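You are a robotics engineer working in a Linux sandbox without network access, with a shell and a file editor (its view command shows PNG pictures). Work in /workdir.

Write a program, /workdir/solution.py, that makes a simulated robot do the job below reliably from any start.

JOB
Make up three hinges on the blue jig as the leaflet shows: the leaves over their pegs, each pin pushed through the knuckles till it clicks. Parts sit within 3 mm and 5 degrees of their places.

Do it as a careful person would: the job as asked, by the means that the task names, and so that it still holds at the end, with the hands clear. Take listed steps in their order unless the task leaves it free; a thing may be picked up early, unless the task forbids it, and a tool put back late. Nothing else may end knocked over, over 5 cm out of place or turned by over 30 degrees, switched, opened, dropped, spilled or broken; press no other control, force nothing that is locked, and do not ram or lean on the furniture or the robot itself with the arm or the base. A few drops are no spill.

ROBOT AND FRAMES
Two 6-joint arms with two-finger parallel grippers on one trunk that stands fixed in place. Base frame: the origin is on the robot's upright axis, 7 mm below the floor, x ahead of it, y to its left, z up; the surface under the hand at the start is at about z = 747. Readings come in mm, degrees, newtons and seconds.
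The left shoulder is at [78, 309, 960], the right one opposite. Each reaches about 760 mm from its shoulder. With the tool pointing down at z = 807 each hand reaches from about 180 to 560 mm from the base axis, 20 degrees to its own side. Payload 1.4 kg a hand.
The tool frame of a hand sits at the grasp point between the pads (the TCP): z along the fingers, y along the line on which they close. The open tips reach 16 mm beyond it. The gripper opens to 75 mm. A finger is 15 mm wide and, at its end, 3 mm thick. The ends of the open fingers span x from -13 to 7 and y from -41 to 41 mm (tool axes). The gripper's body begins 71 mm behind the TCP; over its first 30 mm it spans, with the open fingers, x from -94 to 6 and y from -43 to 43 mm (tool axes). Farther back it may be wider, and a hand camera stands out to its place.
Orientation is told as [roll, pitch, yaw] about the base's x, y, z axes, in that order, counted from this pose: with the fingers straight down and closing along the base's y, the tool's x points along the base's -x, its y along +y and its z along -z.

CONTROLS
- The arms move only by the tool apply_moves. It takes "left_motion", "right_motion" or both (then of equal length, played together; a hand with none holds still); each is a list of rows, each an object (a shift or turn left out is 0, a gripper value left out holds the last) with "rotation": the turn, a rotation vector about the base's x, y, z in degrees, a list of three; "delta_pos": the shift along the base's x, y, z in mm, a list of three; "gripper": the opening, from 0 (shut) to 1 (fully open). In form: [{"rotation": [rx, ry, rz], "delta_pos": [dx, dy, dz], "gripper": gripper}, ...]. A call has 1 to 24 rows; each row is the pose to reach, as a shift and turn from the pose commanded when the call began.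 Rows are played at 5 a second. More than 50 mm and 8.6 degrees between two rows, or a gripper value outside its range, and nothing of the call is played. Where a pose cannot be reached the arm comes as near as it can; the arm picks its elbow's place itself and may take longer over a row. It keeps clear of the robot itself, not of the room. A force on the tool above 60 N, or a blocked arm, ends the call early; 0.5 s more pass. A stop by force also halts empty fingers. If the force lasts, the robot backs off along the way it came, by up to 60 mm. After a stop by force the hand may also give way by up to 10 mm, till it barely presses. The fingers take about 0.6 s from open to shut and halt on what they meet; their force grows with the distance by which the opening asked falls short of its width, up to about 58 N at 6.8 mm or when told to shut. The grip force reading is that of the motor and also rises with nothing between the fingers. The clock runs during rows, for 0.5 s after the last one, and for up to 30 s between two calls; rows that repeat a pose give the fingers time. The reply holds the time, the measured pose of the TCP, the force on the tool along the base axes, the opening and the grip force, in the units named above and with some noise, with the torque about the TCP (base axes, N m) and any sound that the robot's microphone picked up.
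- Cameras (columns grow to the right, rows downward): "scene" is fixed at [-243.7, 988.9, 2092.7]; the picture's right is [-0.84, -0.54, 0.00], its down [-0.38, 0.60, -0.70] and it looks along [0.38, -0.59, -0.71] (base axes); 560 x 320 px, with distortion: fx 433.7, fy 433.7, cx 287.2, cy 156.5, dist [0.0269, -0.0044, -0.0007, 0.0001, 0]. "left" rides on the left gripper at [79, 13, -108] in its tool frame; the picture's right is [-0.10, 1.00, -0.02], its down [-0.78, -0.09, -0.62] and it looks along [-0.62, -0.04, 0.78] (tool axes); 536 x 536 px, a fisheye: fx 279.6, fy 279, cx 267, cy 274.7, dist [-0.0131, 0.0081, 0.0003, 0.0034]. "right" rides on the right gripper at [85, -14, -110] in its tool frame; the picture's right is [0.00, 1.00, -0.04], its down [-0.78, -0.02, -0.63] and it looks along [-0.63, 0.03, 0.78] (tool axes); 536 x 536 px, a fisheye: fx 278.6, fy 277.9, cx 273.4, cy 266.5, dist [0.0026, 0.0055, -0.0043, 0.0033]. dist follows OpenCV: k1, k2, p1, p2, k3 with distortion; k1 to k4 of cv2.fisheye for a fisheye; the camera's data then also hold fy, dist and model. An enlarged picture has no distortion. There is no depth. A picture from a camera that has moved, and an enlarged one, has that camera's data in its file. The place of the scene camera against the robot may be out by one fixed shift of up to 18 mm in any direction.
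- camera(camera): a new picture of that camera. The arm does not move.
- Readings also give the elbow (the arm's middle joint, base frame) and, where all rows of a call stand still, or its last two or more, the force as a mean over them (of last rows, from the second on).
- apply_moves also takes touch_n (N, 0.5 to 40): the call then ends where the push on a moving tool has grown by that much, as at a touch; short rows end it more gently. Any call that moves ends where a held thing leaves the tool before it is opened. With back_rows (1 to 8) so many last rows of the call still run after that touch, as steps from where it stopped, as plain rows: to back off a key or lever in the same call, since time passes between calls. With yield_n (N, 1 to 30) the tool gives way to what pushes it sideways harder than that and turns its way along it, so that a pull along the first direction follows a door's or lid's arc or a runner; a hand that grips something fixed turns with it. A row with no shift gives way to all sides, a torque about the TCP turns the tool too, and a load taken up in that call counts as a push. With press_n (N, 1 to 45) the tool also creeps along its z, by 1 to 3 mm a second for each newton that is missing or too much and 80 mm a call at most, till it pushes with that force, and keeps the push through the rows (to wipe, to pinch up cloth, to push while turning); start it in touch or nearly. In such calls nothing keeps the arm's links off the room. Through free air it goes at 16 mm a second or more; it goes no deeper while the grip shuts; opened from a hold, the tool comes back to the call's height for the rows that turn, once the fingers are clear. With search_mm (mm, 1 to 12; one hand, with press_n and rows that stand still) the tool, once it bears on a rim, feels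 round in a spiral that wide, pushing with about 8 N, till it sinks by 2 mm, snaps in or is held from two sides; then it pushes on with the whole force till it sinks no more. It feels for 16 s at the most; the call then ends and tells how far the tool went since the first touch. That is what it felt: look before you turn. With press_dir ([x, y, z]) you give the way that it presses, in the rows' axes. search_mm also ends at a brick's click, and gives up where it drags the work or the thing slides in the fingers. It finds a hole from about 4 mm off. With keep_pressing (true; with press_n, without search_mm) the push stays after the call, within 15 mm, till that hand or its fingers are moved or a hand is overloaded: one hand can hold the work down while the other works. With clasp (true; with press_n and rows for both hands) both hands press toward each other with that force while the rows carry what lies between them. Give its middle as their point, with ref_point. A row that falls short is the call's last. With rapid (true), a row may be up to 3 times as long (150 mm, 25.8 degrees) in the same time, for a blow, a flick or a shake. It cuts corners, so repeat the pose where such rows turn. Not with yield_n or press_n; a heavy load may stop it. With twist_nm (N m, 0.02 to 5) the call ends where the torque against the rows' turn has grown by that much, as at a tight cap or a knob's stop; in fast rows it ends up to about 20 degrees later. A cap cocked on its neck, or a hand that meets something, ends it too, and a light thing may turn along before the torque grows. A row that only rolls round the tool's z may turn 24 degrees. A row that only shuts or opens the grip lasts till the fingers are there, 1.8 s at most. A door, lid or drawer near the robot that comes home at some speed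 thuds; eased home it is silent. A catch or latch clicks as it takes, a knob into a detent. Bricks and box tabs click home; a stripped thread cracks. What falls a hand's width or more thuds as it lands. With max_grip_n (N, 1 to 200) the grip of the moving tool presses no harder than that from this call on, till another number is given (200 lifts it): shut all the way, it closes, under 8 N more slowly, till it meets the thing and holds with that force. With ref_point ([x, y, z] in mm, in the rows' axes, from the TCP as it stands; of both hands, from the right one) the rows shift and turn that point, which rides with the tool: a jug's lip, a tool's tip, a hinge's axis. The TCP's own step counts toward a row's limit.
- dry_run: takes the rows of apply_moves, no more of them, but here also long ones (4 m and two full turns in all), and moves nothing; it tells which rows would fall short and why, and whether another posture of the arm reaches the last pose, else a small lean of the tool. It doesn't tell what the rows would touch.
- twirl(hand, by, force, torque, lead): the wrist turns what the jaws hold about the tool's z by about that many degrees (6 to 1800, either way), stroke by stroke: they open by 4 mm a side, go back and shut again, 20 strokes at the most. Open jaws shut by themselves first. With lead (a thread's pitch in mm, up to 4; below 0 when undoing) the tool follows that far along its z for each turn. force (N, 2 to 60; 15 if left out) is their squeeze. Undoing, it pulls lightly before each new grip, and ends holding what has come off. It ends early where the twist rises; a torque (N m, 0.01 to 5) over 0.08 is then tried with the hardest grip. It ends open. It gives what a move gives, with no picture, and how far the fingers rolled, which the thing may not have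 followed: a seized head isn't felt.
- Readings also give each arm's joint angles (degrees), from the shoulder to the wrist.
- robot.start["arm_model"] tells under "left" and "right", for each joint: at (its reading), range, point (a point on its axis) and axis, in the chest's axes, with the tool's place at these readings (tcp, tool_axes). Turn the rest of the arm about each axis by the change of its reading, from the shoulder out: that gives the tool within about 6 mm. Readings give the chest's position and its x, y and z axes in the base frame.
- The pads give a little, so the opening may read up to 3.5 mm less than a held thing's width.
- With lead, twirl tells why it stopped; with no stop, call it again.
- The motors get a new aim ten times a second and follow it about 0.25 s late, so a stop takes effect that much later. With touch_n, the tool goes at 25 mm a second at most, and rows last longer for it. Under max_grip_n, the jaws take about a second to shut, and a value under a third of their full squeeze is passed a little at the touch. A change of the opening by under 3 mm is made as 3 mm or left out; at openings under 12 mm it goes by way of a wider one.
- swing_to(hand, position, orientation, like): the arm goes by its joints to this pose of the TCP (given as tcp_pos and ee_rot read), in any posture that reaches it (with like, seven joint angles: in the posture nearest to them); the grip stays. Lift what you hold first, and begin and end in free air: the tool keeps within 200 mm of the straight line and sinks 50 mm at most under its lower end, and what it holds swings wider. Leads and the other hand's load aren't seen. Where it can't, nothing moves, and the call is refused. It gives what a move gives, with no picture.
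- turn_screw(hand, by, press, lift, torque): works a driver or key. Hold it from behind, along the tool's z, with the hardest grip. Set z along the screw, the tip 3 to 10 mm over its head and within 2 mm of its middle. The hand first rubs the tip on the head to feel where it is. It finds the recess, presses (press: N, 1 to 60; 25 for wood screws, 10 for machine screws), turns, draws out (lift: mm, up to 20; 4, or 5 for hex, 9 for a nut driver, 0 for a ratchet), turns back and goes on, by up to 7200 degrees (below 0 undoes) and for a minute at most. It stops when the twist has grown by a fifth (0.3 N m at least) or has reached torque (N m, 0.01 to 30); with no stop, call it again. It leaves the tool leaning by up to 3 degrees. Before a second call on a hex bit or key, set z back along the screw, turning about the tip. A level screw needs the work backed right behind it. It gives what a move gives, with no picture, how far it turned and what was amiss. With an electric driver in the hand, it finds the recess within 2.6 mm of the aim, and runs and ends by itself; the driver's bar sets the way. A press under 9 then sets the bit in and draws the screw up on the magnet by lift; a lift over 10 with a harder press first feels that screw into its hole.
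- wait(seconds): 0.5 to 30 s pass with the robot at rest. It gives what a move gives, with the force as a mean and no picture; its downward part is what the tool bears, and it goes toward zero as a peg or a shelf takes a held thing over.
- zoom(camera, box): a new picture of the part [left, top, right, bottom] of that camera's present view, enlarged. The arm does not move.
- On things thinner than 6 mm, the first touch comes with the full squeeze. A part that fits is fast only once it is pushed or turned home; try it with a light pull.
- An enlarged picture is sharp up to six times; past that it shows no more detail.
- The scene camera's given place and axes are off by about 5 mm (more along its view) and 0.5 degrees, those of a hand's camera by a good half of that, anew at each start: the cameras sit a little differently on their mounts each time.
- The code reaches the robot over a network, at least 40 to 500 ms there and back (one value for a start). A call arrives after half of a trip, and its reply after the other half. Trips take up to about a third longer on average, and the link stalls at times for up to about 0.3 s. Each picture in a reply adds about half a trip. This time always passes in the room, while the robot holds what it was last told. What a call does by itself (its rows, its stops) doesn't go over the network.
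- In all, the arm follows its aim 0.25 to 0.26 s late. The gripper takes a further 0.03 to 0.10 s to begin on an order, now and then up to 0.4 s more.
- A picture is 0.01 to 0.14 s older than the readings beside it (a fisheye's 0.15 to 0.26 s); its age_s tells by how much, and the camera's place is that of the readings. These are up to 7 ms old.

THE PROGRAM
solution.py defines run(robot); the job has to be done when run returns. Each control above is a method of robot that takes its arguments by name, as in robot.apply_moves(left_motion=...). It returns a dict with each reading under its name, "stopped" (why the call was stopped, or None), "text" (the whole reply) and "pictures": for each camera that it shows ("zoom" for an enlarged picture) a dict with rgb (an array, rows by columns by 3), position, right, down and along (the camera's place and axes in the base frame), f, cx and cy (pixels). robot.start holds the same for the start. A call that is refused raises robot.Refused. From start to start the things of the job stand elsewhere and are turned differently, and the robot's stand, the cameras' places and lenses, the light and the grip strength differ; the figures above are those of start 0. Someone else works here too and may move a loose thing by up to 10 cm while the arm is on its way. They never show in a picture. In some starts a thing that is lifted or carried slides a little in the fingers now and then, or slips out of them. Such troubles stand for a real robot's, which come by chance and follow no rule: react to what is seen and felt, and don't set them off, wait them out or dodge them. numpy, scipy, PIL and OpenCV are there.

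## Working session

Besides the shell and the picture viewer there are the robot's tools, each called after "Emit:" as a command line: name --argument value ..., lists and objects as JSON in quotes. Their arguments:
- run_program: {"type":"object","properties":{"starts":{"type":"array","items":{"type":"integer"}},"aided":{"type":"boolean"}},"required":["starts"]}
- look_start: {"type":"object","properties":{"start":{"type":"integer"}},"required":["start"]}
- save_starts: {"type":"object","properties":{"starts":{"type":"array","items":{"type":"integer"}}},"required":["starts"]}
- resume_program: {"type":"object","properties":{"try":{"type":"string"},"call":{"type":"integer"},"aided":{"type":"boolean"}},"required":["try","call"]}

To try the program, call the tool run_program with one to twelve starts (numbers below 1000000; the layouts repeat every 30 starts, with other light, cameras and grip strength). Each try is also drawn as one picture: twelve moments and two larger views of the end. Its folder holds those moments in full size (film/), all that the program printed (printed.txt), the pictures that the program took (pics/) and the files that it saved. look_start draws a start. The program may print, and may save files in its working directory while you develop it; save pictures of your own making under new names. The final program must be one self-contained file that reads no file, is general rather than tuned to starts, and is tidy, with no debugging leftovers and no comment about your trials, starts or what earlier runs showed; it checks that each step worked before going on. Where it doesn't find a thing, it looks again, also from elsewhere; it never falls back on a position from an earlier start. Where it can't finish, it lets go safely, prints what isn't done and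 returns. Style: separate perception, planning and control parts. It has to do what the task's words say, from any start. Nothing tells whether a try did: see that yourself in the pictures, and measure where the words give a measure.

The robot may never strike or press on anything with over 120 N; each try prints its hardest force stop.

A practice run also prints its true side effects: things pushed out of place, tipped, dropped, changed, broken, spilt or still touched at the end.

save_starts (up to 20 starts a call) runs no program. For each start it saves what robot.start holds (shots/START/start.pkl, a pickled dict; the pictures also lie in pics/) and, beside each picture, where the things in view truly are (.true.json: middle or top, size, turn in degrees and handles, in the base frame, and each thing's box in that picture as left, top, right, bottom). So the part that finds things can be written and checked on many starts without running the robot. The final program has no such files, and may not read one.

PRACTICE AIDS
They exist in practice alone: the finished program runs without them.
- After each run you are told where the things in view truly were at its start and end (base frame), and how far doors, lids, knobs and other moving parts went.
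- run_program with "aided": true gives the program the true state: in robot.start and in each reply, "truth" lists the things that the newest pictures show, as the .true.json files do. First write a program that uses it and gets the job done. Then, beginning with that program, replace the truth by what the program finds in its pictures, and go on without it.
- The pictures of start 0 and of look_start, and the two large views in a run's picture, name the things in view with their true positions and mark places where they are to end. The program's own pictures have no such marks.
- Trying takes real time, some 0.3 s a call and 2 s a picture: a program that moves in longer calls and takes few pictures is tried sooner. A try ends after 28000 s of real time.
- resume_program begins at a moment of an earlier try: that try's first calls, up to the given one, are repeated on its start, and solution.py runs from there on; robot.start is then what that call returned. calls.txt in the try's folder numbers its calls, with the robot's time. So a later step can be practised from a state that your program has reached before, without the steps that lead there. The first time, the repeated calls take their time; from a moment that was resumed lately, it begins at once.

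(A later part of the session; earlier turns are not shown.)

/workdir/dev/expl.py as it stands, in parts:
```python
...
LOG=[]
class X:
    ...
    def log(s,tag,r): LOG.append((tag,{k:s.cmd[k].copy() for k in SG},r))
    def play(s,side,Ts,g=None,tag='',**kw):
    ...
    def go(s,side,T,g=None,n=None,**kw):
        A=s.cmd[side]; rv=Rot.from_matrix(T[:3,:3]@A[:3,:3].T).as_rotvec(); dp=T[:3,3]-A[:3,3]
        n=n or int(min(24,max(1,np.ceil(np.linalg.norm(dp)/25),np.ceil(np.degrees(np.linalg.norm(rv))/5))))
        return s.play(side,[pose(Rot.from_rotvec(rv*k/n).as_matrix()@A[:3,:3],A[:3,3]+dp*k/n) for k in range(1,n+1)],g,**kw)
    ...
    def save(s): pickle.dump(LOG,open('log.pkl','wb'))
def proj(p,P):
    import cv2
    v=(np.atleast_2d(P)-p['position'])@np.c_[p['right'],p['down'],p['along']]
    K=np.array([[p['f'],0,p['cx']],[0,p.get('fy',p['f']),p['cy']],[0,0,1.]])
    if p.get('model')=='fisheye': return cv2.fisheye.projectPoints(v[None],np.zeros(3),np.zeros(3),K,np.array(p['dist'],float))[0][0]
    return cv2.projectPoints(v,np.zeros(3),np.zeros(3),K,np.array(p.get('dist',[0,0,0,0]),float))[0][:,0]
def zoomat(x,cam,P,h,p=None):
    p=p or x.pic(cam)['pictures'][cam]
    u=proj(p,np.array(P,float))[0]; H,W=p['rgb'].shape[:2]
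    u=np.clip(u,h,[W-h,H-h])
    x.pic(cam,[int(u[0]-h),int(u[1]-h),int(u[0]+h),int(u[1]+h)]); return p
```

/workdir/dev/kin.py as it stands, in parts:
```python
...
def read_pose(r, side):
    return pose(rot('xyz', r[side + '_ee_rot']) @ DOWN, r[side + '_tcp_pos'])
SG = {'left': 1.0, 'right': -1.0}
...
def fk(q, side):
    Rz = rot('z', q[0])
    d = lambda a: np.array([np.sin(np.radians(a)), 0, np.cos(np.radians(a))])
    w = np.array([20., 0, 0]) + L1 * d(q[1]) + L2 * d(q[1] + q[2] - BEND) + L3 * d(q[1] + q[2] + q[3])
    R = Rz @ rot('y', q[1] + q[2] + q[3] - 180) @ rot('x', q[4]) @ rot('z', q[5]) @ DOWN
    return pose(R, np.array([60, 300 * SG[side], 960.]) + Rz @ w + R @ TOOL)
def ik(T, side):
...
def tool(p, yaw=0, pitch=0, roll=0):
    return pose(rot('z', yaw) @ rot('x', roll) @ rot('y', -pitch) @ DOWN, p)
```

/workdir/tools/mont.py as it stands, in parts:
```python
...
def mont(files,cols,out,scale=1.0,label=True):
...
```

View /tmp/m.png

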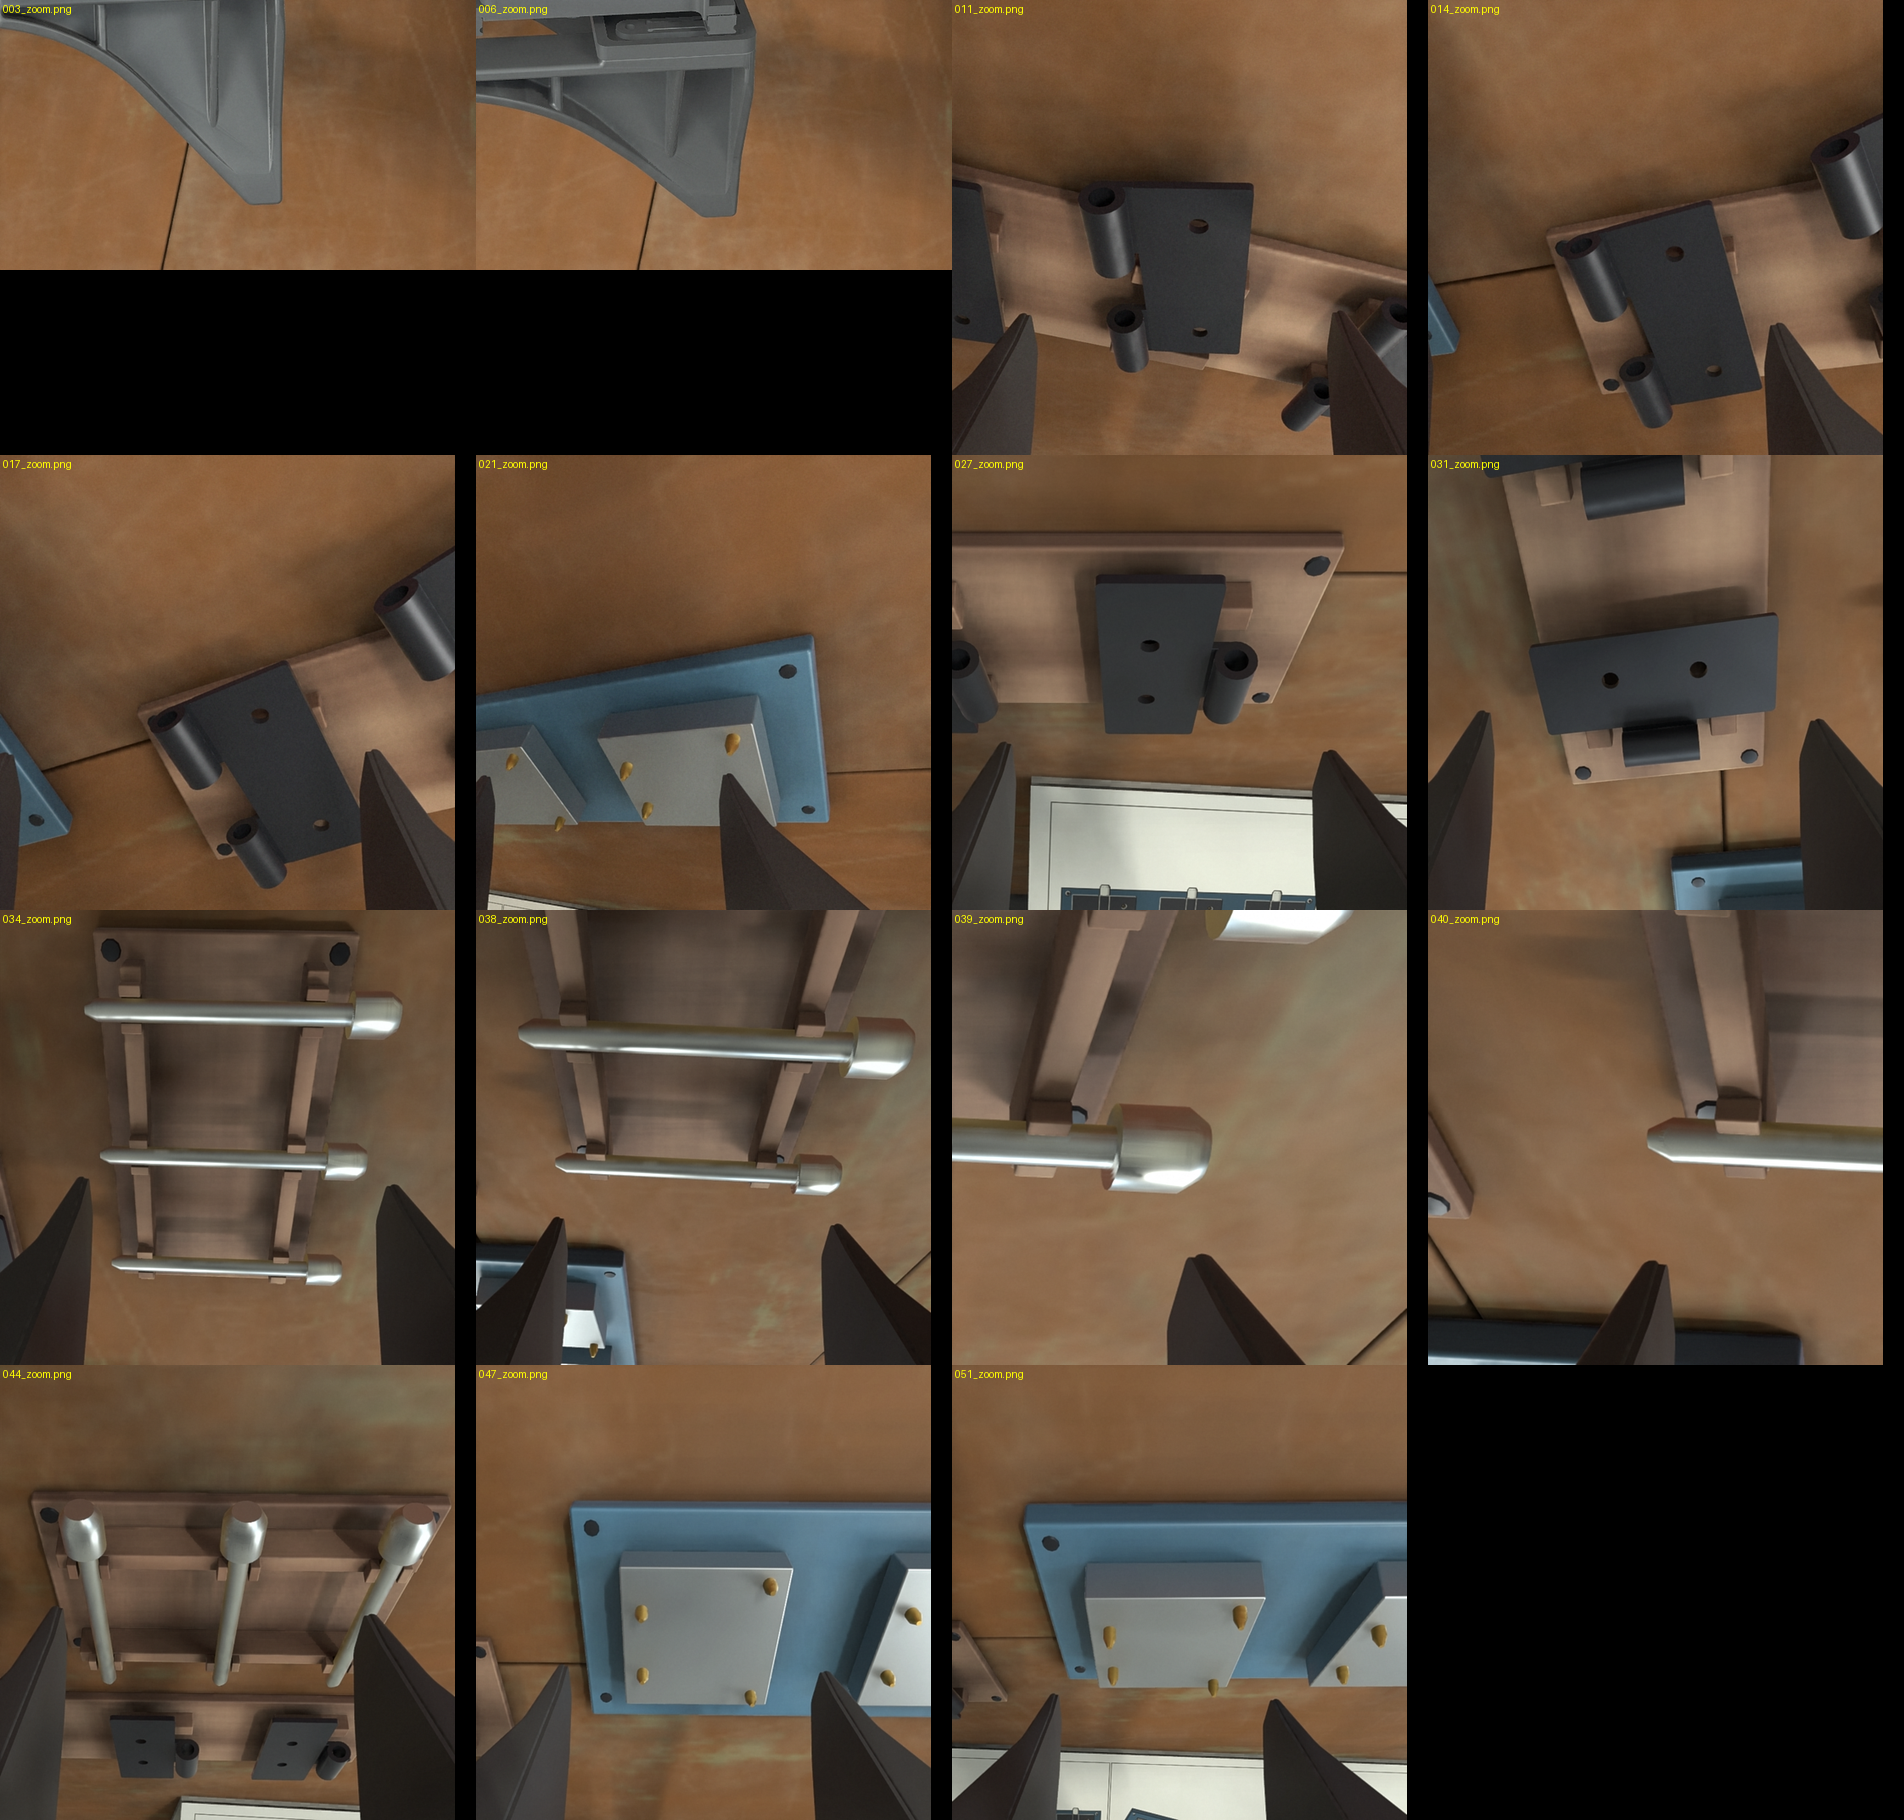

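```bash
cd /workdir; mkdir -p src; cat > src/00_head.py <<'E'
"""Make up three hinges on the blue jig: two-knuckle leaves, one-knuckle leaves, then pins.

Lengths are in mm and angles in degrees; poses are 4x4 matrices.  The file has four parts:
geometry (arm and part models), perception, planning and control.
"""
import itertools

import cv2
import numpy as np
from scipy.optimize import least_squares
from scipy.spatial import ConvexHull
from scipy.spatial.transform import Rotation


E
cat > src/10_geom.py <<'E'
# ======================================================================================
# Geometry: poses and the arms
# ======================================================================================

def rot(axis, degrees):
    """Rotation about the coordinate axis 'x', 'y' or 'z'."""
    c, s = np.cos(np.radians(degrees)), np.sin(np.radians(degrees))
    i, j = {"x": (1, 2), "y": (2, 0), "z": (0, 1)}[axis]
    R = np.eye(3)
    R[i, i], R[i, j], R[j, i], R[j, j] = c, -s, s, c
    return R


def pose(R=np.eye(3), p=(0.0, 0.0, 0.0)):
    T = np.eye(4)
    T[:3, :3], T[:3, 3] = R, p
    return T


def shift(x=0.0, y=0.0, z=0.0):
    return pose(p=(x, y, z))


def flat(x, y, z, yaw):
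    return pose(rot("z", yaw), (x, y, z))


def inv(T):
    return pose(T[:3, :3].T, -T[:3, :3].T @ T[:3, 3])


def apply(T, points):
    return np.asarray(points, float) @ T[:3, :3].T + T[:3, 3]


def turn(vector):
    return cv2.Rodrigues(np.radians(np.asarray(vector, float)))[0]


def turn_vector(R):
    return Rotation.from_matrix(R).as_rotvec(degrees=True)


def nudged(T, step):
    """T shifted by step[:3] and turned about its own origin by step[3:], in the parent's axes."""
    return pose(turn(step[3:6]) @ T[:3, :3], T[:3, 3] + step[:3])


def step_between(A, B):
    """The step for which nudged(A, step) is B."""
    return np.r_[B[:3, 3] - A[:3, 3], turn_vector(B[:3, :3] @ A[:3, :3].T)]


def heading(T):
    return np.degrees(np.arctan2(T[1, 0], T[0, 0]))


def tilt(T):
    return np.degrees(np.arccos(np.clip(T[2, 2], -1, 1)))


def wrap(degrees):
    return (degrees + 180.0) % 360.0 - 180.0


def unit(v):
    return v / (np.linalg.norm(v, axis=-1, keepdims=True) + 1e-12)


SIDES = {"left": 1.0, "right": -1.0}
FINGERS_DOWN = np.diag([-1.0, 1.0, -1.0])
SHOULDER_X, SHOULDER_Y, SHOULDER_Z, SHOULDER_OUT = 60.0, 300.0, 960.0, 20.0
UPPER_ARM, FOREARM, FOREARM_BEND, WRIST = 264.0, 252.24, 13.76, 74.0
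WRIST_TO_TCP = np.array([44.0, 0.0, 166.3])


def shoulder(side):
    return np.array([SHOULDER_X, SHOULDER_Y * SIDES[side], SHOULDER_Z])


def forward(q, side):
    """Tool pose for six joint angles, counted alike for both arms."""
    slopes = np.radians([q[1], q[1] + q[2] - FOREARM_BEND, q[1] + q[2] + q[3]])
    links = np.array([UPPER_ARM, FOREARM, WRIST])
    wrist = np.array([SHOULDER_OUT + links @ np.sin(slopes), 0.0, links @ np.cos(slopes)])
    swing = rot("z", q[0])
    R = swing @ rot("y", q[1] + q[2] + q[3] - 180) @ rot("x", q[4]) @ rot("z", q[5]) @ FINGERS_DOWN
    return pose(R, shoulder(side) + swing @ wrist + R @ WRIST_TO_TCP)


def joints(T, side):
    """Joint angles for a tool pose, or None if it lies beyond the arm's length."""
    wrist = T[:3, 3] - T[:3, :3] @ WRIST_TO_TCP - shoulder(side)
    swing = np.arctan2(wrist[1], wrist[0])
    M = rot("z", -np.degrees(swing)) @ T[:3, :3] @ FINGERS_DOWN
    lean = np.arctan2(M[0, 2], M[2, 2])
    out = np.hypot(wrist[0], wrist[1]) - SHOULDER_OUT + WRIST * np.sin(lean)
    up = wrist[2] + WRIST * np.cos(lean)
    cosine = (out ** 2 + up ** 2 - UPPER_ARM ** 2 - FOREARM ** 2) / (2 * UPPER_ARM * FOREARM)
    if abs(cosine) > 1:
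        return None
    bend = np.arccos(cosine)
    lift = np.arctan2(out, up) - np.arctan2(FOREARM * np.sin(bend), UPPER_ARM + FOREARM * cosine)
    elbow = bend + np.radians(FOREARM_BEND)
    return np.degrees([swing, lift, elbow, lean + np.pi - lift - elbow,
                       -np.arcsin(np.clip(M[1, 2], -1, 1)), np.arctan2(M[1, 0], M[1, 1])])


E
cat > src/20_solids.py <<'E'
# ======================================================================================
# Geometry: shapes.  Each solid gives points on its edges, and tells what it hides.
# ======================================================================================

def along_line(a, b, spacing):
    n = max(1, int(round(np.linalg.norm(b - a) / spacing)))
    return a + np.outer((np.arange(n) + 0.5) / n, b - a), np.tile(unit(b - a), (n, 1))


def stacked(pieces):
    return tuple(np.concatenate(column) for column in zip(*pieces))


class Block:
    """A convex solid with flat faces."""

    SKIN = 0.12

    def __init__(self, corners):
        self.corners = np.asarray(corners, float)
        hull = ConvexHull(self.corners)
        self.planes = np.unique(hull.equations.round(6), axis=0)
        self.centre = self.corners.mean(0)
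        self.radius = np.linalg.norm(self.corners - self.centre, axis=1).max()
        self.creases = []
        for i, others in enumerate(hull.neighbors):
            for j in others[others > i]:
                if hull.equations[i, :3] @ hull.equations[j, :3] < 0.9999:
                    a, b = sorted(set(hull.simplices[i]) & set(hull.simplices[j]))
                    self.creases.append((a, b, hull.equations[[i, j]]))
        self.creases.sort(key=lambda crease: crease[:2])

    def edges(self, eye, spacing):
        """Points, directions and an 'is part of the outline' flag of the edges that face the eye."""
        pieces = []
        for a, b, faces in self.creases:
            facing = faces @ np.r_[eye, 1.0] > 0
            if facing.any():
                points, directions = along_line(self.corners[a], self.corners[b], spacing)
                pieces.append((points, directions, np.full(len(points), not facing.all())))
        return pieces

    def hides(self, eye, points, margin=0.0):
        """Which lines of sight pass through the solid, grown by the margin."""
        sight = points - eye
        near = np.linalg.norm(np.cross(unit(sight), self.centre - eye), axis=1) < self.radius + 2 * margin
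        hidden = np.zeros(len(points), bool)
        if near.any():
            outside = self.planes @ np.r_[eye, 1.0] + self.SKIN - margin
            rate = sight[near] @ self.planes[:, :3].T
            rate[np.abs(rate) < 1e-9] = 1e-9
            crossing = -outside / rate
            enter = np.where(rate < 0, crossing, 0.0).max(1)
            leave = np.where(rate > 0, crossing, 1.0).min(1)
            hidden[near] = enter < leave
        return hidden


def box(xs, ys, zs):
    return Block(list(itertools.product(xs, ys, zs)))


class Ring:
    """A circle on a face: the rim of a hole or of a screw head."""

    def __init__(self, centre, axis, radius):
        self.centre, self.radius = np.asarray(centre, float), radius
        self.across = np.delete(np.eye(3), axis, 0)

    def points(self, n):
        angle = (np.arange(n) + 0.5) * 2 * np.pi / n
        return (self.centre + self.radius * np.c_[np.cos(angle), np.sin(angle)] @ self.across,
                np.c_[-np.sin(angle), np.cos(angle)] @ self.across)

    def edges(self, eye, spacing):
        points, directions = self.points(max(8, int(8 * self.radius / spacing)))
        return [(points, directions, np.ones(len(points), bool))]

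    def hides(self, eye, points, margin=0.0):
        return np.zeros(len(points), bool)


class Round(Block):
    """A convex turned solid along a coordinate axis; the profile lists (position, radius)."""

    def __init__(self, origin, axis, profile):
        self.axis = np.eye(3)[axis]
        self.rings = [Ring(np.asarray(origin) + t * self.axis, axis, r) for t, r in profile]
        self.slopes = [(r1 - r0) / (t1 - t0) for (t0, r0), (t1, r1) in zip(profile, profile[1:])]
        super().__init__(np.concatenate([ring.points(20)[0] for ring in self.rings]))

    def edges(self, eye, spacing):
        pieces = []
        for low, high, slope in zip(self.rings, self.rings[1:], self.slopes):
            height = (eye - low.centre) @ self.axis
            radial = eye - low.centre - height * self.axis
            cosine = (low.radius + slope * height) / np.linalg.norm(radial)
            if abs(cosine) < 1:
                for sine in np.sqrt(1 - cosine ** 2) * np.array([-1, 1]):
                    out = cosine * unit(radial) + sine * np.cross(self.axis, unit(radial))
                    points, directions = along_line(low.centre + low.radius * out,
                                                    high.centre + high.radius * out, spacing)
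                    pieces.append((points, directions, np.ones(len(points), bool)))
        for k, ring in enumerate(self.rings):
            points, directions, _ = ring.edges(eye, spacing)[0]
            out = unit(points - ring.centre)
            normals = [-self.axis] + [out - slope * self.axis for slope in self.slopes] + [self.axis]
            before, after = (((eye - points) * n).sum(1) > 0 for n in normals[k:k + 2])
            keep = before | after if k in (0, len(self.slopes)) else before != after
            pieces.append((points[keep], directions[keep], (before != after)[keep]))
        return pieces


class Shape:
    """A rigid thing made of solids."""

    def __init__(self, solids, spacing):
        self.solids, self.spacing = solids, spacing

    def hides(self, eye, points, margin=0.0):
        return np.any([solid.hides(eye, points, margin) for solid in self.solids], axis=0)

    def edges(self, eye):
        points, directions, outline = stacked([piece for solid in self.solids
                                               for piece in solid.edges(eye, self.spacing)])
        seen = ~self.hides(eye, points)
        return points[seen], directions[seen], outline[seen]


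E
cat > src/40_view.py <<'E'
# ======================================================================================
# Perception: pictures, and fitting shapes to their edges
# ======================================================================================

class Picture:
    """One picture with its lens.  Points are given in the camera's own axes."""

    def __init__(self, data):
        self.rgb = np.asarray(data["rgb"], np.float32)
        self.tone = cv2.GaussianBlur(np.sqrt(self.rgb + 8.0), (0, 0), 0.7)
        self.size = np.array(self.rgb.shape[1::-1])
        self.focal = np.array([data["f"], data.get("fy", data["f"])])
        self.middle = np.array([data["cx"], data["cy"]])
        self.fisheye = np.asarray(data["dist"], float) if data.get("model") == "fisheye" else None
        axes = np.c_[data["right"], data["down"], data["along"]]
        self.read_pose = pose(Rotation.from_matrix(axes).as_matrix(), data["position"])

    def project(self, points):
        if self.fisheye is None:
            return points[..., :2] / np.maximum(points[..., 2:], 1e-6) * self.focal + self.middle
        out = np.hypot(points[..., 0], points[..., 1]) + 1e-9
        angle = np.arctan2(out, points[..., 2])
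        bent = angle * np.polyval(np.r_[self.fisheye[::-1], 1.0], np.minimum(angle, 1.3) ** 2)
        return points[..., :2] * (bent / out)[..., None] * self.focal + self.middle

    def shows(self, points, border=4):
        pixels = self.project(points)
        inside = ((pixels > border) & (pixels < self.size - 1 - border)).all(-1)
        return inside & (unit(points)[..., 2] > np.cos(np.radians(60)))

    @staticmethod
    def sample(image, pixels):
        return cv2.remap(image, pixels.astype(np.float32), None, cv2.INTER_LINEAR,
                         borderMode=cv2.BORDER_REPLICATE)

    def edges_near(self, pixels, normals, reach, count=4):
        """Offsets along the normals and strengths of the strongest edges within reach."""
        steps = np.arange(-reach - 2, reach + 3)
        lines = pixels[:, None] + steps[:, None] * normals[:, None]
        beside = (normals[:, ::-1] * [1, -1])[:, None]
        profile = np.mean([self.sample(self.tone, lines + k * beside) for k in (-1.5, 0, 1.5)], 0)
        slope = np.linalg.norm(profile[:, 2:] - profile[:, :-2], axis=2)
        before, here, after = slope[:, :-2], slope[:, 1:-1], slope[:, 2:]
        strength = np.where((here > before) & (here >= after), here, 0.0)
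        offset = steps[2:-2] + np.clip(0.5 * (before - after) / np.minimum(before - 2 * here + after, -1e-6), -1, 1)
        best = np.argsort(-strength, axis=1)[:, :count]
        return np.take_along_axis(offset, best, 1), np.take_along_axis(strength, best, 1)


E
cat > dev/shapefit.py <<'E'
import sys,pickle,glob
for f in ('00_head','10_geom','20_solids','40_view'): exec(open(f'/workdir/src/{f}.py').read())
sys.path.insert(0,'/workdir/tools'); from mont import mont
np.set_printoptions(precision=2,suppress=True,linewidth=170)
def pics(run):
    L=pickle.load(open(f'/workdir/runs/{run}/log.pkl','rb')); out=[]
    for tag,cmd,r in L:
        if tag.startswith('pic'):
            (k,p),=r['pictures'].items(); out.append((tag[4:],k,p))
    return out
def draw(pic,items,scale=2,crop=None,gain=1.0):
    im=cv2.resize(np.clip(pic.rgb*gain,0,255).astype(np.uint8),None,fx=scale,fy=scale,interpolation=cv2.INTER_CUBIC); U=[]
    for sh,T in items:
        P,D,O=sh.edges(inv(T)[:3,3]); uv=(pic.project(apply(T,P))+.5)*scale-.5; U.append(uv)
        for u,o in zip(uv,O):
            if np.abs(u).max()<5000: cv2.circle(im,(int(u[0]*16),int(u[1]*16)),16,(0,255,0) if o else (0,200,255),-1,cv2.LINE_AA,4)
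    if crop:
        U=np.concatenate(U); c=((U.min(0)+U.max(0))/2).astype(int); c=np.clip(c,crop//2,np.array(im.shape[1::-1])-crop//2); im=im[c[1]-crop//2:c[1]+crop//2,c[0]-crop//2:c[0]+crop//2]
    return im
def fitshape(make,par,free,views,reaches=(10,6,4,3,2,2),prior=0.3):
    # views: list of [pic,T]; joint fit of the free shape values and all poses
    for reach in reaches:
        sh=make(par); rows=[];dat=[]
        shs=[make({**par,k:par[k]+1e-3}) for k in free]
        for vi,(pic,T) in enumerate(views):
            eye=inv(T)[:3,3]
            raw=lambda s:stacked([p for so in s.solids for p in so.edges(eye,s.spacing)])
            P,D,O=raw(sh); ok=~sh.hides(eye,P)&pic.shows(apply(T,P))
            uv=pic.project(apply(T,P[ok])); t=unit(pic.project(apply(T,P[ok]+.01*D[ok]))-uv); n=t[:,::-1]*[1,-1]
            J=np.zeros((ok.sum(),len(free)+6*len(views)))
            for i,s2 in enumerate(shs):
                P2=raw(s2)[0]
                if len(P2)==len(P): J[:,i]=((pic.project(apply(T,P2[ok]))-uv)*n).sum(1)/1e-3
            for i in range(6): J[:,len(free)+6*vi+i]=((pic.project(apply(nudged(T,np.eye(6)[i]*1e-3),P[ok]))-uv)*n).sum(1)/1e-3
            off,st=pic.edges_near(uv,n,reach); rows.append((J,off,st,O[ok]))
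        J,off,st,O=stacked(rows); x=np.zeros(J.shape[1])
        for sig in np.geomspace(reach*.6,max(.7,reach*.2),8):
            r=off-(J@x)[:,None]; w=(st**2/(st**2+.5**2))*np.sqrt(st)*np.exp(-.5*(r/sig)**2); k=w.argmax(1); i=np.arange(len(k))
            W=(st**2/(st**2+.5**2))[i,k]/(1+(r[i,k]/sig)**2)**2*np.where(O,1,.5); H=J.T@(J*W[:,None])+np.diag(np.r_[np.full(len(free),prior*reach**2),np.full(6*len(views),.01)])
            x=np.linalg.solve(H,J.T@(W*off[i,k]))
        for j,k_ in enumerate(free): par[k_]+=x[j]
        for vi,v in enumerate(views): v[1]=nudged(v[1],x[len(free)+6*vi:][:6])
    print('rms',np.sqrt((W*r[i,k]**2).sum()/W.sum()),'inl',(W>.2).mean(),{k:(round(float(par[k]),2),round(float(s)*.5,2)) for k,s in zip(free,np.sqrt(np.diag(np.linalg.inv(H))))})
def pnp(pic,P,uv):
    K=np.array([[pic.focal[0],0,pic.middle[0]],[0,pic.focal[1],pic.middle[1]],[0,0,1]])
    ok,r,t=cv2.solvePnP(np.array(P,float),np.array(uv,float),K,None,flags=cv2.SOLVEPNP_SQPNP)
    return pose(cv2.Rodrigues(r)[0],t[:,0])
def onplane(pic,uv,z):
    d=np.c_[(np.array(uv,float)-pic.middle)/pic.focal,np.ones(len(uv))]@pic.read_pose[:3,:3].T; c=pic.read_pose[:3,3]
    return c+d*((z-c[2])/d[:,2])[:,None]
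E
cat > /tmp/a.py <<'E'
exec(open('dev/shapefit.py').read())
import json
from PIL import Image
def load(f): d=json.load(open(f+'.json')); d['rgb']=np.array(Image.open(f+'.png').convert('RGB')); return Picture(d)
p8=load('runs/003_start4/pics/008_zoom'); p9=load('runs/003_start4/pics/009_zoom')
B=onplane(p8,np.array([[843,667],[944,681],[858,918],[738,899]])-[560,636],755); print(B,B.mean(0)); J=inv(flat(*B.mean(0)[:2],747,-11)); print(apply(J,B))
print(apply(J,onplane(p9,np.array([[1357,704],[1490,722],[1451,824],[1312,803]])-[1120,636],770)))
print(apply(J,onplane(p9,np.array([[1386,720],[1447,729],[1442,809],[1329,791]])-[1120,636],770)))
print(apply(J,onplane(p9,np.array([[1287,843],[1464,872],[1258,854],[1476,889],[1313,827],[1451,848]])-[1120,636],755)))
p=load('runs/003_start4/pics/011_zoom')
print(apply(J,onplane(p,np.array([[653,1197],[773,1211],[858,1013],[858,1198],[988,1213],[663,1193],[768,1206],[868,1193],[980,1207],[903,1091],[1010,1104]])-[560,954],751)))
p=load('runs/003_start4/pics/010_zoom')
print(apply(J,onplane(p,np.array([[175,1227],[280,1249],[185,1221],[275,1240]])-[0,954],751)))
E
python3 /tmp/a.py
```

```text
[[ 523.59 -227.13  755.  ]
 [ 434.1  -208.86  755.  ]
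 [ 491.39   76.02  755.  ]
 [ 579.23   59.64  755.  ]] [507.08 -75.08 755.  ]
[[  45.22 -146.11    8.  ]
 [ -46.11 -145.24    8.  ]
 [ -44.23  145.33    8.  ]
 [  45.12  146.01    8.  ]]
[[ 26.63  68.05  23.  ]
 [-30.16  66.69  23.  ]
 [-29.84 127.59  23.  ]
 [ 27.24 128.26  23.  ]]
[[ 12.1   74.88  23.  ]
 [-13.94  74.67  23.  ]
 [-24.18 120.25  23.  ]
 [ 22.65 120.24  23.  ]]
[[ 35.78 137.83   8.  ]
 [-37.37 137.88   8.  ]
 [ 45.15 146.19   8.  ]
 [-44.31 145.76   8.  ]
 [ 28.35 126.95   8.  ]
 [-28.93 126.23   8.  ]]
[[  76.36 -190.29    4.  ]
 [   9.1  -191.68    4.  ]
 [   6.99 -408.55    4.  ]
 [ -33.47 -213.84    4.  ]
 [-105.23 -215.29    4.  ]
 [  72.04 -195.19    4.  ]
 [  12.86 -195.68    4.  ]
 [ -37.85 -219.74    4.  ]
 [-100.07 -219.94    4.  ]
 [ -36.9  -326.65    4.  ]
 [-100.11 -326.35    4.  ]]
[[ 79.31 406.27   4.  ]
 [ 11.26 406.28   4.  ]
 [ 75.08 401.1    4.  ]
 [ 16.42 401.27   4.  ]]
```

```bash
cd /workdir; cat > dev/fit1.py <<'E'
exec(open('/workdir/dev/shapefit.py').read())
import json
from PIL import Image
def load(f): d=json.load(open(f+'.json')); d['rgb']=np.array(Image.open(f+'.png').convert('RGB')); return Picture(d)
Z=lambda n:load(f'/workdir/runs/007_start4/pics/{n:03d}_zoom')
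def M(uv,col,row): return (np.array(uv,float)-[476*col,455*row])/.85
def jig(p):
    S=[box((-p['bx'],p['bx']),(-p['by'],p['by']),(-p['h']-p['bh'],-p['h']))]
    for a,b in itertools.product((-1,1),(-1,1)): S.append(Ring((a*p['sx'],b*p['sy'],-p['h']+p['sz']),2,p['sr']))
    for k in (-1,0,1):
        y=k*p['d']; S.append(box((-p['ax0'],p['ax']),(y-p['ay0'],y+p['ay']),(-p['h'],0)))
        for x,yy in ((p['w'],p['py']),(-p['w'],p['py']),(p['n'],-p['py']),(-p['n'],-p['py'])):
            S.append(Round((x,y+yy,0),2,[(0,p['pr']),(p['p1'],p['pr']),(p['p2'],p['pt'])]))
    return Shape(S,1.2)
JP=dict(bx=45,by=146,h=14,bh=8,sx=36.5,sy=137.8,sz=0.2,sr=3,d=97,ax=28.5,ax0=28.5,ay=30,ay0=30,w=23.4,n=13,py=22.7,pr=2.3,p1=4.5,p2=8,pt=.8)
def leaf(p,kind):
    L=35.5; sg=1 if kind==2 else -1
    S=[box((-L,L),(sg*p['y0'],sg*p['y1']),(0,p['t']))]
    for x0,x1 in ([(-p['k2'],-p['k1']),(p['k1'],p['k2'])] if kind==2 else [(-p['k0'],p['k0'])]):
        S+= [Round((0,0,p['az']),0,[(x0,p['R']),(x1,p['R'])]),Ring((x0,0,p['az']),0,p['r']),Ring((x1,0,p['az']),0,p['r'])]
    for s in (-1,1): S.append(Ring((s*(p['w'] if kind==2 else p['n']),sg*p['py'],p['t']),2,p['hr']))
    return Shape(S,1.0)
LP=dict(y0=6.5,y1=35.5,t=3,k2=35.5,k1=12.3,k0=11.4,az=5.6,R=5.6,r=3.2,w=23.4,n=13,py=22.7,hr=2.6)
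def pin(p):
    return Shape([Round((0,0,0),0,[(0,p['r']),(p['l1'],p['r']),(p['l2'],p['rt'])]),Round((0,0,0),0,[(p['l2']-82,p['hr']),(-p['h1'],p['R']),(0,p['R'])])],.7)
PP=dict(r=2.9,l1=66,l2=70,rt=1.5,hr=3.3,h1=8,R=5.5)
if __name__=='__main__':
    ims=[]
    p=JP; W=flat(507,-75,769,-11); V=[]
    for f in ('008','009'): pc=load(f'runs/003_start4/pics/{f}_zoom'); V.append([pc,inv(pc.read_pose)@W])
    for n,col,row,y,uv in ((47,1,3,-97,[[621,1568],[792,1570],[765,1703],[626,1703],[591,1528],[606,1697]]),(51,2,3,-97,[[1086,1597],[1265,1598],[1227,1686],[1100,1687],[1051,1543],[1079,1669]])):
        pc=Z(n); V.append([pc,pnp(pc,[[-28.5,y-30,0],[-28.5,y+30,0],[28.5,y+30,0],[28.5,y-30,0],[-36.5,-137.8,-14],[36.5,-137.8,-14]],M(uv,col,row))])
    pc=Z(21); y=97; V.append([pc,pnp(pc,[[-28.5,y-30,0],[-28.5,y+30,0],[28.5,y+30,0],[-36.5,137.8,-14],[36.5,137.8,-14]],M([[597,738],[752,724],[777,826],[788,671],[808,810]],1,1))])
    for n in ('002','004','009'):
        pc=load(f'runs/004_start4/pics/{n}_right'); v=[pc,inv(pc.read_pose)@V[3][0].read_pose@V[3][1]]; fitshape(jig,p,[],[v],(25,16,10,6,4)); V.append(v)
    fitshape(jig,p,[k for k in p if k!='d'],V,(10,8,6,4,3,3,2,2))
    for pc,T in V: print(step_between(W,pc.read_pose@T))
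    ims+=[draw(V[i][0],[(jig(p),V[i][1])],crop=620) for i in (1,3,6)][1:]
    ims[0]=draw(V[3][0],[(jig(p),V[3][1])])[250:870,150:770]
    p=dict(LP); V=[]
    for n,col,row,uv in ((11,2,0,[[1253,190],[1239,353],[1198,226],[1200,332],[1101,196],[1124,318]]),(14,3,0,[[1712,205],[1761,388],[1675,254],[1713,370],[1581,244],[1635,367]])):
        pc=Z(n); V.append([pc,pnp(pc,[[-35.5,35.5,3],[35.5,35.5,3],[-23.4,22.7,3],[23.4,22.7,3],[-35.5,0,5.6],[12.3,0,5.6]],M(uv,col,row))])
    pc=Z(17); V.append([pc,pnp(pc,[[-35.5,35.5,3],[-23.4,22.7,3],[23.4,22.7,3],[-35.5,0,5.6],[12.3,0,5.6]],M([[288,664],[260,716],[321,825],[172,720],[242,830]],0,1))])
    fitshape(lambda p:leaf(p,2),p,[k for k in p if k not in('n','k0')],V,(10,8,6,4,3,3,2,2))
    for pc,T in V: print(step_between(np.eye(4),pc.read_pose@T@shift(0,15,5.6)))
    ims+=[draw(V[0][0],[(leaf(p,2),V[0][1])],crop=620,gain=2)]
    p=dict(LP); V=[]
    for n,col,row,uv in ((27,2,1,[[1096,584],[1107,733],[1150,646],[1146,699],[1226,584],[1191,733]]),(31,3,1,[[1778,617],[1530,648],[1698,670],[1610,680],[1775,709],[1548,735]])):
        pc=Z(n); V.append([pc,pnp(pc,[[-35.5,-35.5,3],[35.5,-35.5,3],[-13,-22.7,3],[13,-22.7,3],[-35.5,-6.5,3],[35.5,-6.5,3]],M(uv,col,row))])
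    pc=load('runs/004_start4/pics/013_zoom');v=[pc,inv(pc.read_pose)@V[0][0].read_pose@V[0][1]]; fitshape(lambda p:leaf(p,1),p,[],[v],(25,16,10,6,4)); V.append(v)
    fitshape(lambda p:leaf(p,1),p,[k for k in p if k not in('w','k1','k2')],V,(10,8,6,4,3,3,2,2))
    for pc,T in V: print(step_between(np.eye(4),pc.read_pose@T@shift(0,-15,5.6)))
    ims+=[draw(V[i][0],[(leaf(p,1),V[i][1])],crop=620,gain=2) for i in (0,1)]
    p=dict(PP); V=[]
    for n,col,row,uv in ((34,0,2,[[85,1010],[403,1014]]),(34,0,2,[[100,1157],[367,1162]]),(38,1,2,[[519,1035],[915,1047]]),(38,1,2,[[556,1163],[842,1175]]),(44,0,3,[[221,1681],[246,1511]])):
        pc=Z(n); a,b=onplane(pc,M(uv,col,row),766); c=pc.read_pose[:3,3]; k=82/np.linalg.norm(a-b); a=c+(a-c)*k; b=c+(b-c)*k
        V.append([pc,inv(pc.read_pose)@flat(*a,np.degrees(np.arctan2(*(a-b)[1::-1])))@shift(-70)])
    fitshape(pin,p,list(p),V,(6,4,3,3,2,2))
    ims+=[draw(V[2][0],[(pin(p),V[2][1])],scale=1.15)]
    mont(ims,3,'/tmp/m.png')
E
time python3 dev/fit1.py
```

```text
rms 0.43712960817466395 inl 0.36324167872648333 {}
rms 0.49516240413051926 inl 0.45471264367816094 {}
rms 0.3645946454898519 inl 0.6251646903820817 {}
rms 0.27396040082468537 inl 0.6945353815159909 {'bx': (43.33, 0.02), 'by': (143.7, 0.02), 'h': (14.14, 0.02), 'bh': (7.96, 0.02), 'sx': (36.04, 0.46), 'sy': (136.92, 0.46), 'sz': (-0.7, 0.46), 'sr': (2.63, 0.46), 'ax': (27.22, 0.02), 'ax0': (29.01, 0.02), 'ay': (29.38, 0.02), 'ay0': (29.52, 0.02), 'w': (22.98, 0.03), 'n': (12.91, 0.02), 'py': (22.14, 0.01), 'pr': (2.08, 0.01), 'p1': (3.04, 0.1), 'p2': (6.86, 0.05), 'pt': (0.69, 0.03)}
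[-2.73 18.59 18.18 -0.12 -1.88 -0.25]
[-2.88 20.69 19.65  0.09 -1.56 -0.18]
[-4.08  4.11  3.68  0.63  1.97  1.75]
[-1.83  2.08 -6.88 -0.64  2.53  1.99]
[ 11.44 -12.33  10.16   0.52  -8.19  -5.04]
[ 3.91 -2.35 -3.66 -0.02  6.08  1.52]
[ 2.55 -2.39  0.02 -0.46  2.09  1.7 ]
[-1.48 -0.9   0.07 -0.18  1.93  1.86]
rms 0.24069155222399854 inl 0.751271905031091 {'y0': (6.14, 0.02), 'y1': (35.04, 0.05), 't': (2.2, 0.04), 'k2': (35.49, 0.02), 'k1': (12.65, 0.02), 'az': (5.42, 0.06), 'R': (5.48, 0.01), 'r': (3.11, 0.02), 'w': (23.32, 0.02), 'py': (22.21, 0.04), 'hr': (2.51, 0.02)}
[599.33 205.39 774.96   3.79  -4.43   0.63]
[618.23 130.   775.29   1.91  -5.5  -11.18]
[624.09 129.52 776.02   1.72  -5.8  -11.29]
rms 0.4318848650807208 inl 0.4547325102880658 {}
rms 0.21889197034477387 inl 0.7423076923076923 {'y0': (6.19, 0.03), 'y1': (35.46, 0.06), 't': (2.36, 0.03), 'k0': (11.74, 0.02), 'az': (5.52, 0.05), 'R': (5.58, 0.01), 'r': (3.12, 0.03), 'n': (13.08, 0.03), 'py': (22.35, 0.05), 'hr': (2.47, 0.02)}
[ 511.93 -298.46  756.19   -0.27    2.97   -8.99]
[ 508.79 -299.71  761.95    0.9     2.89   -9.14]
[ 500.01 -298.77  781.31   -7.89   14.12   -8.62]
rms 0.2654123577211482 inl 0.7193195625759417 {'r': (2.74, 0.01), 'l1': (67.49, 0.09), 'l2': (70.69, 0.03), 'rt': (1.28, 0.06), 'hr': (3.52, 0.03), 'h1': (8.3, 0.05), 'R': (5.53, 0.01)}
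real	0m14.001s
user	0m16.297s
sys	0m0.184s
```

View /tmp/m.png

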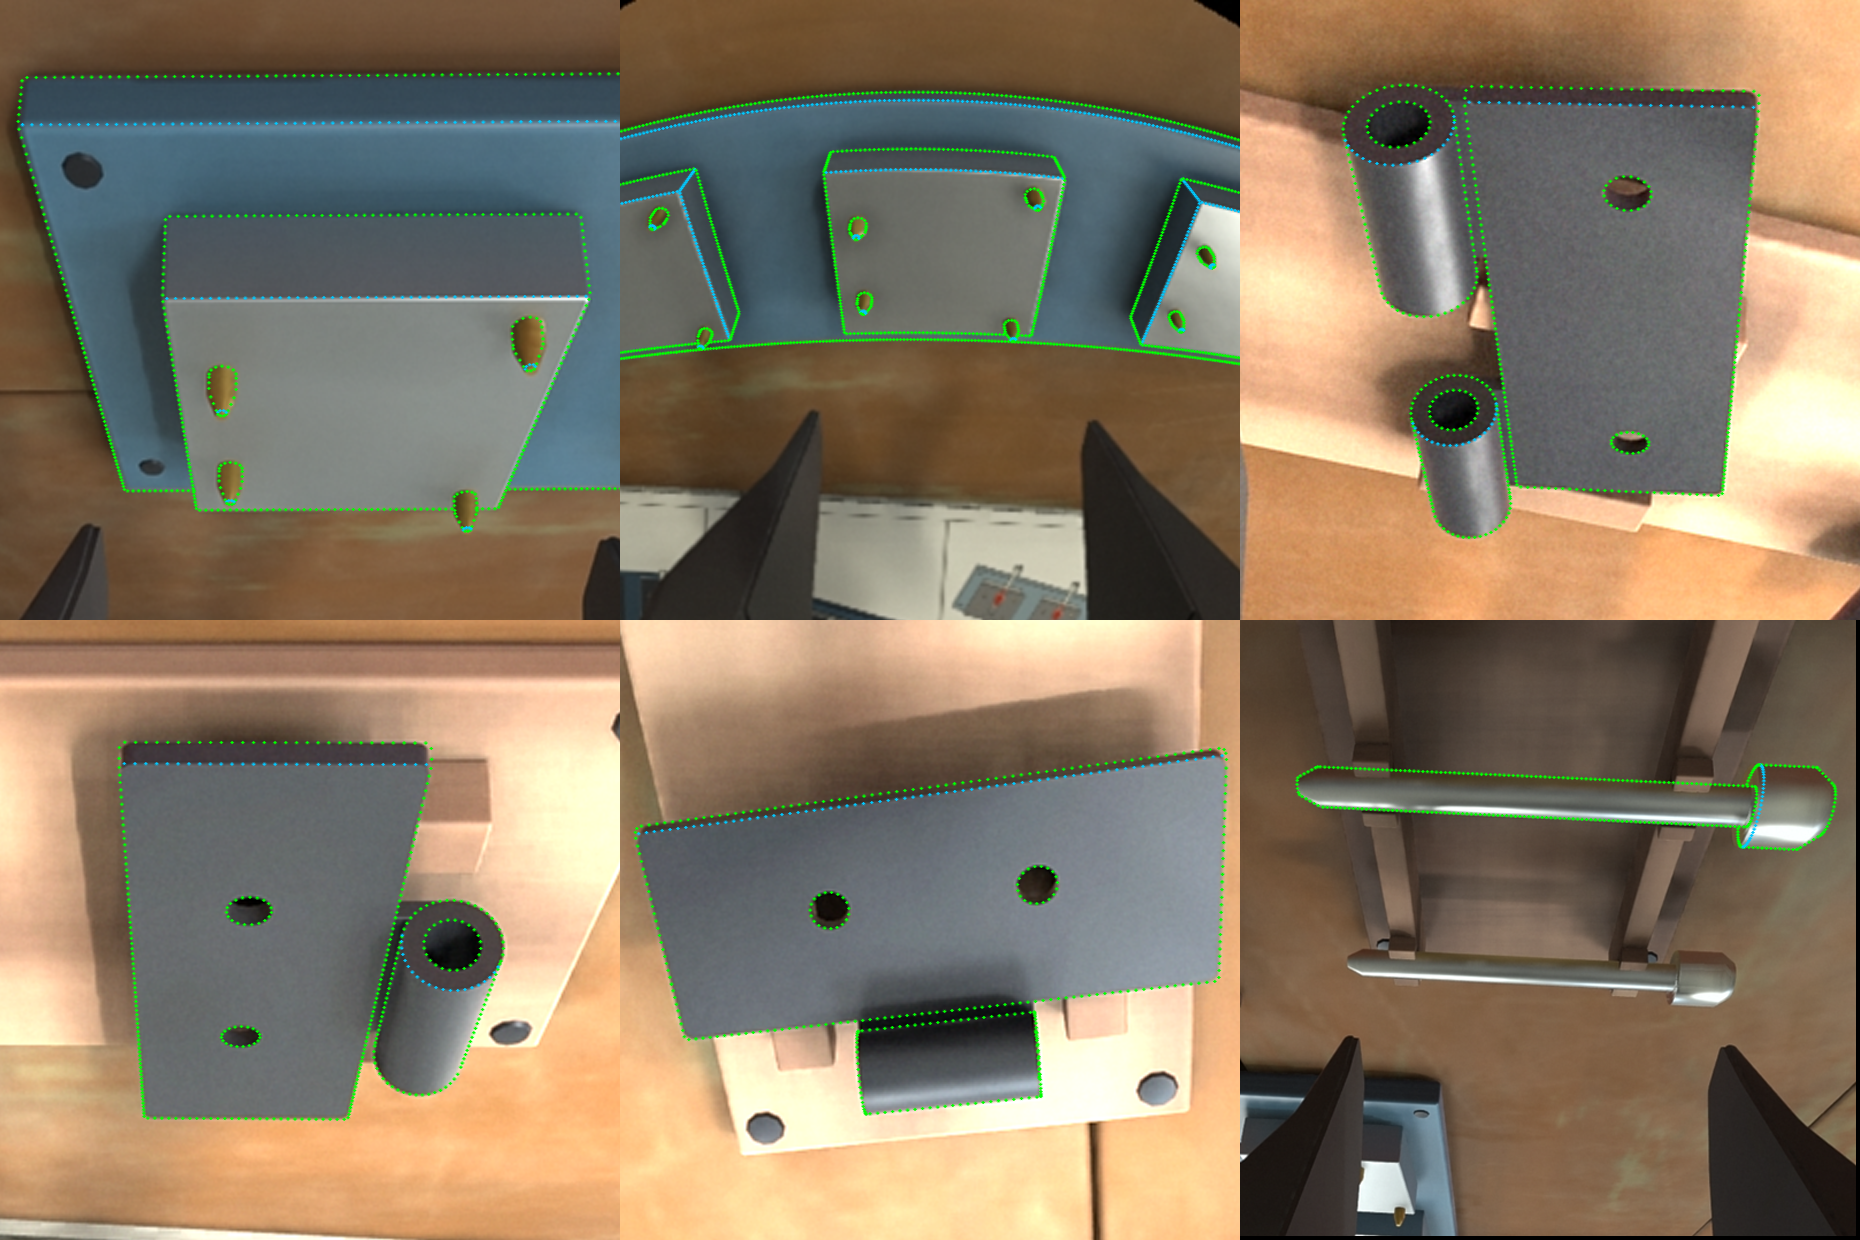

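```bash
cd /workdir; cat dev/kin.py dev/expl.py | sed 's/^        print(tag.*$//' > solution.py; cat >> solution.py <<'E'
def run(robot):
    x=X(robot); th=robot.start['truth']; th=th['things'] if isinstance(th,dict) else th
    pins=sorted([t for t in th if t['name']=='hinge pin'],key=lambda t:t['centre'][1]); leaves=[t for t in th if t['name'].endswith('leaf')]
    s=pins[1]['size'][2]/81; yaw=pins[1]['yaw']+90; Rj=rot('z',yaw); J=np.array(pins[1]['centre'])+Rj@np.array([63.7,261.5,3])*s
    def reach(side,p,yw,pitch):
        for pt in range(pitch,41,2):
            T=tool(p,yw,pt); q=ik(T,side)
            if q is not None and q[2]>30 and abs(q[3])<86 and abs(q[5])<115: return T
    def look(side,p,yw,pitch,z=None,g=None):
        T=reach(side,p,yw,pitch)
        if T is None: return
        q0,q1=ik(x.cmd[side],side),ik(T,side); n=int(max(3,np.abs(q1-q0).max()/4,np.linalg.norm(T[:3,3]-x.cmd[side][:3,3])/25))+1
        Ts=[fk(q0+(q1-q0)*k/n,side) for k in range(1,n+1)]+[T]
        for i in range(0,len(Ts),24): x.play(side,Ts[i:i+24],g)
        pc=x.pic(side)['pictures'][side]
        if z: zoomat(x,side,(read_pose(LOG[-2][2],side)@[0,0,z[0],1])[:3],z[1],pc)
        return pc
    x.go('right',tool([280,-430,960]))
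    for side in ('left','right'):
        g=SG[side]; a=g*95
        look(side,[300,g*300,930],0,0)
        look(side,[450,g*150,930],0,25)
        look(side,J+Rj@[-190,a,90],yaw,0,(8,85)); look(side,J+Rj@[-190,a,90],yaw,0,(8,45),0.25)
        look(side,J+Rj@[-90,a,150],yaw,12,g=1.0)
        look(side,J+Rj@[-50,a,90],yaw-g*45,5)
        look(side,J+Rj@[-40,a,60],yaw+g*20,24)
        look(side,J+Rj@[0,a,35],yaw,20)
        pc=look(side,J+Rj@[-10,0,45],yaw,26)
        look(side,J+Rj@[0,g*200,110],yaw,24)
        look(side,J+Rj@[20,g*300*s,110],yaw,20)
        for t in [t for t in leaves if (t['centre'][1]-J[1])*g>0][:2]: look(side,np.array(t['centre'])+[0,0,50],(t['yaw']+180)%180-90,20,(30,110))
        if side=='right':
            look(side,np.array(pins[1]['centre'])+[0,0,100],yaw,15); look(side,np.array(pins[1]['centre'])+Rj@[-30,0,45],yaw,22,(20,110))
        look(side,[280,g*430,960],0,0)
    zoomat(x,'scene',J+Rj@[240,0,120],int(robot.start['pictures']['scene']['f']*190/np.linalg.norm(J+[240,0,120]-robot.start['pictures']['scene']['position'])))
    x.save()
E
```

```text
(no output)
```

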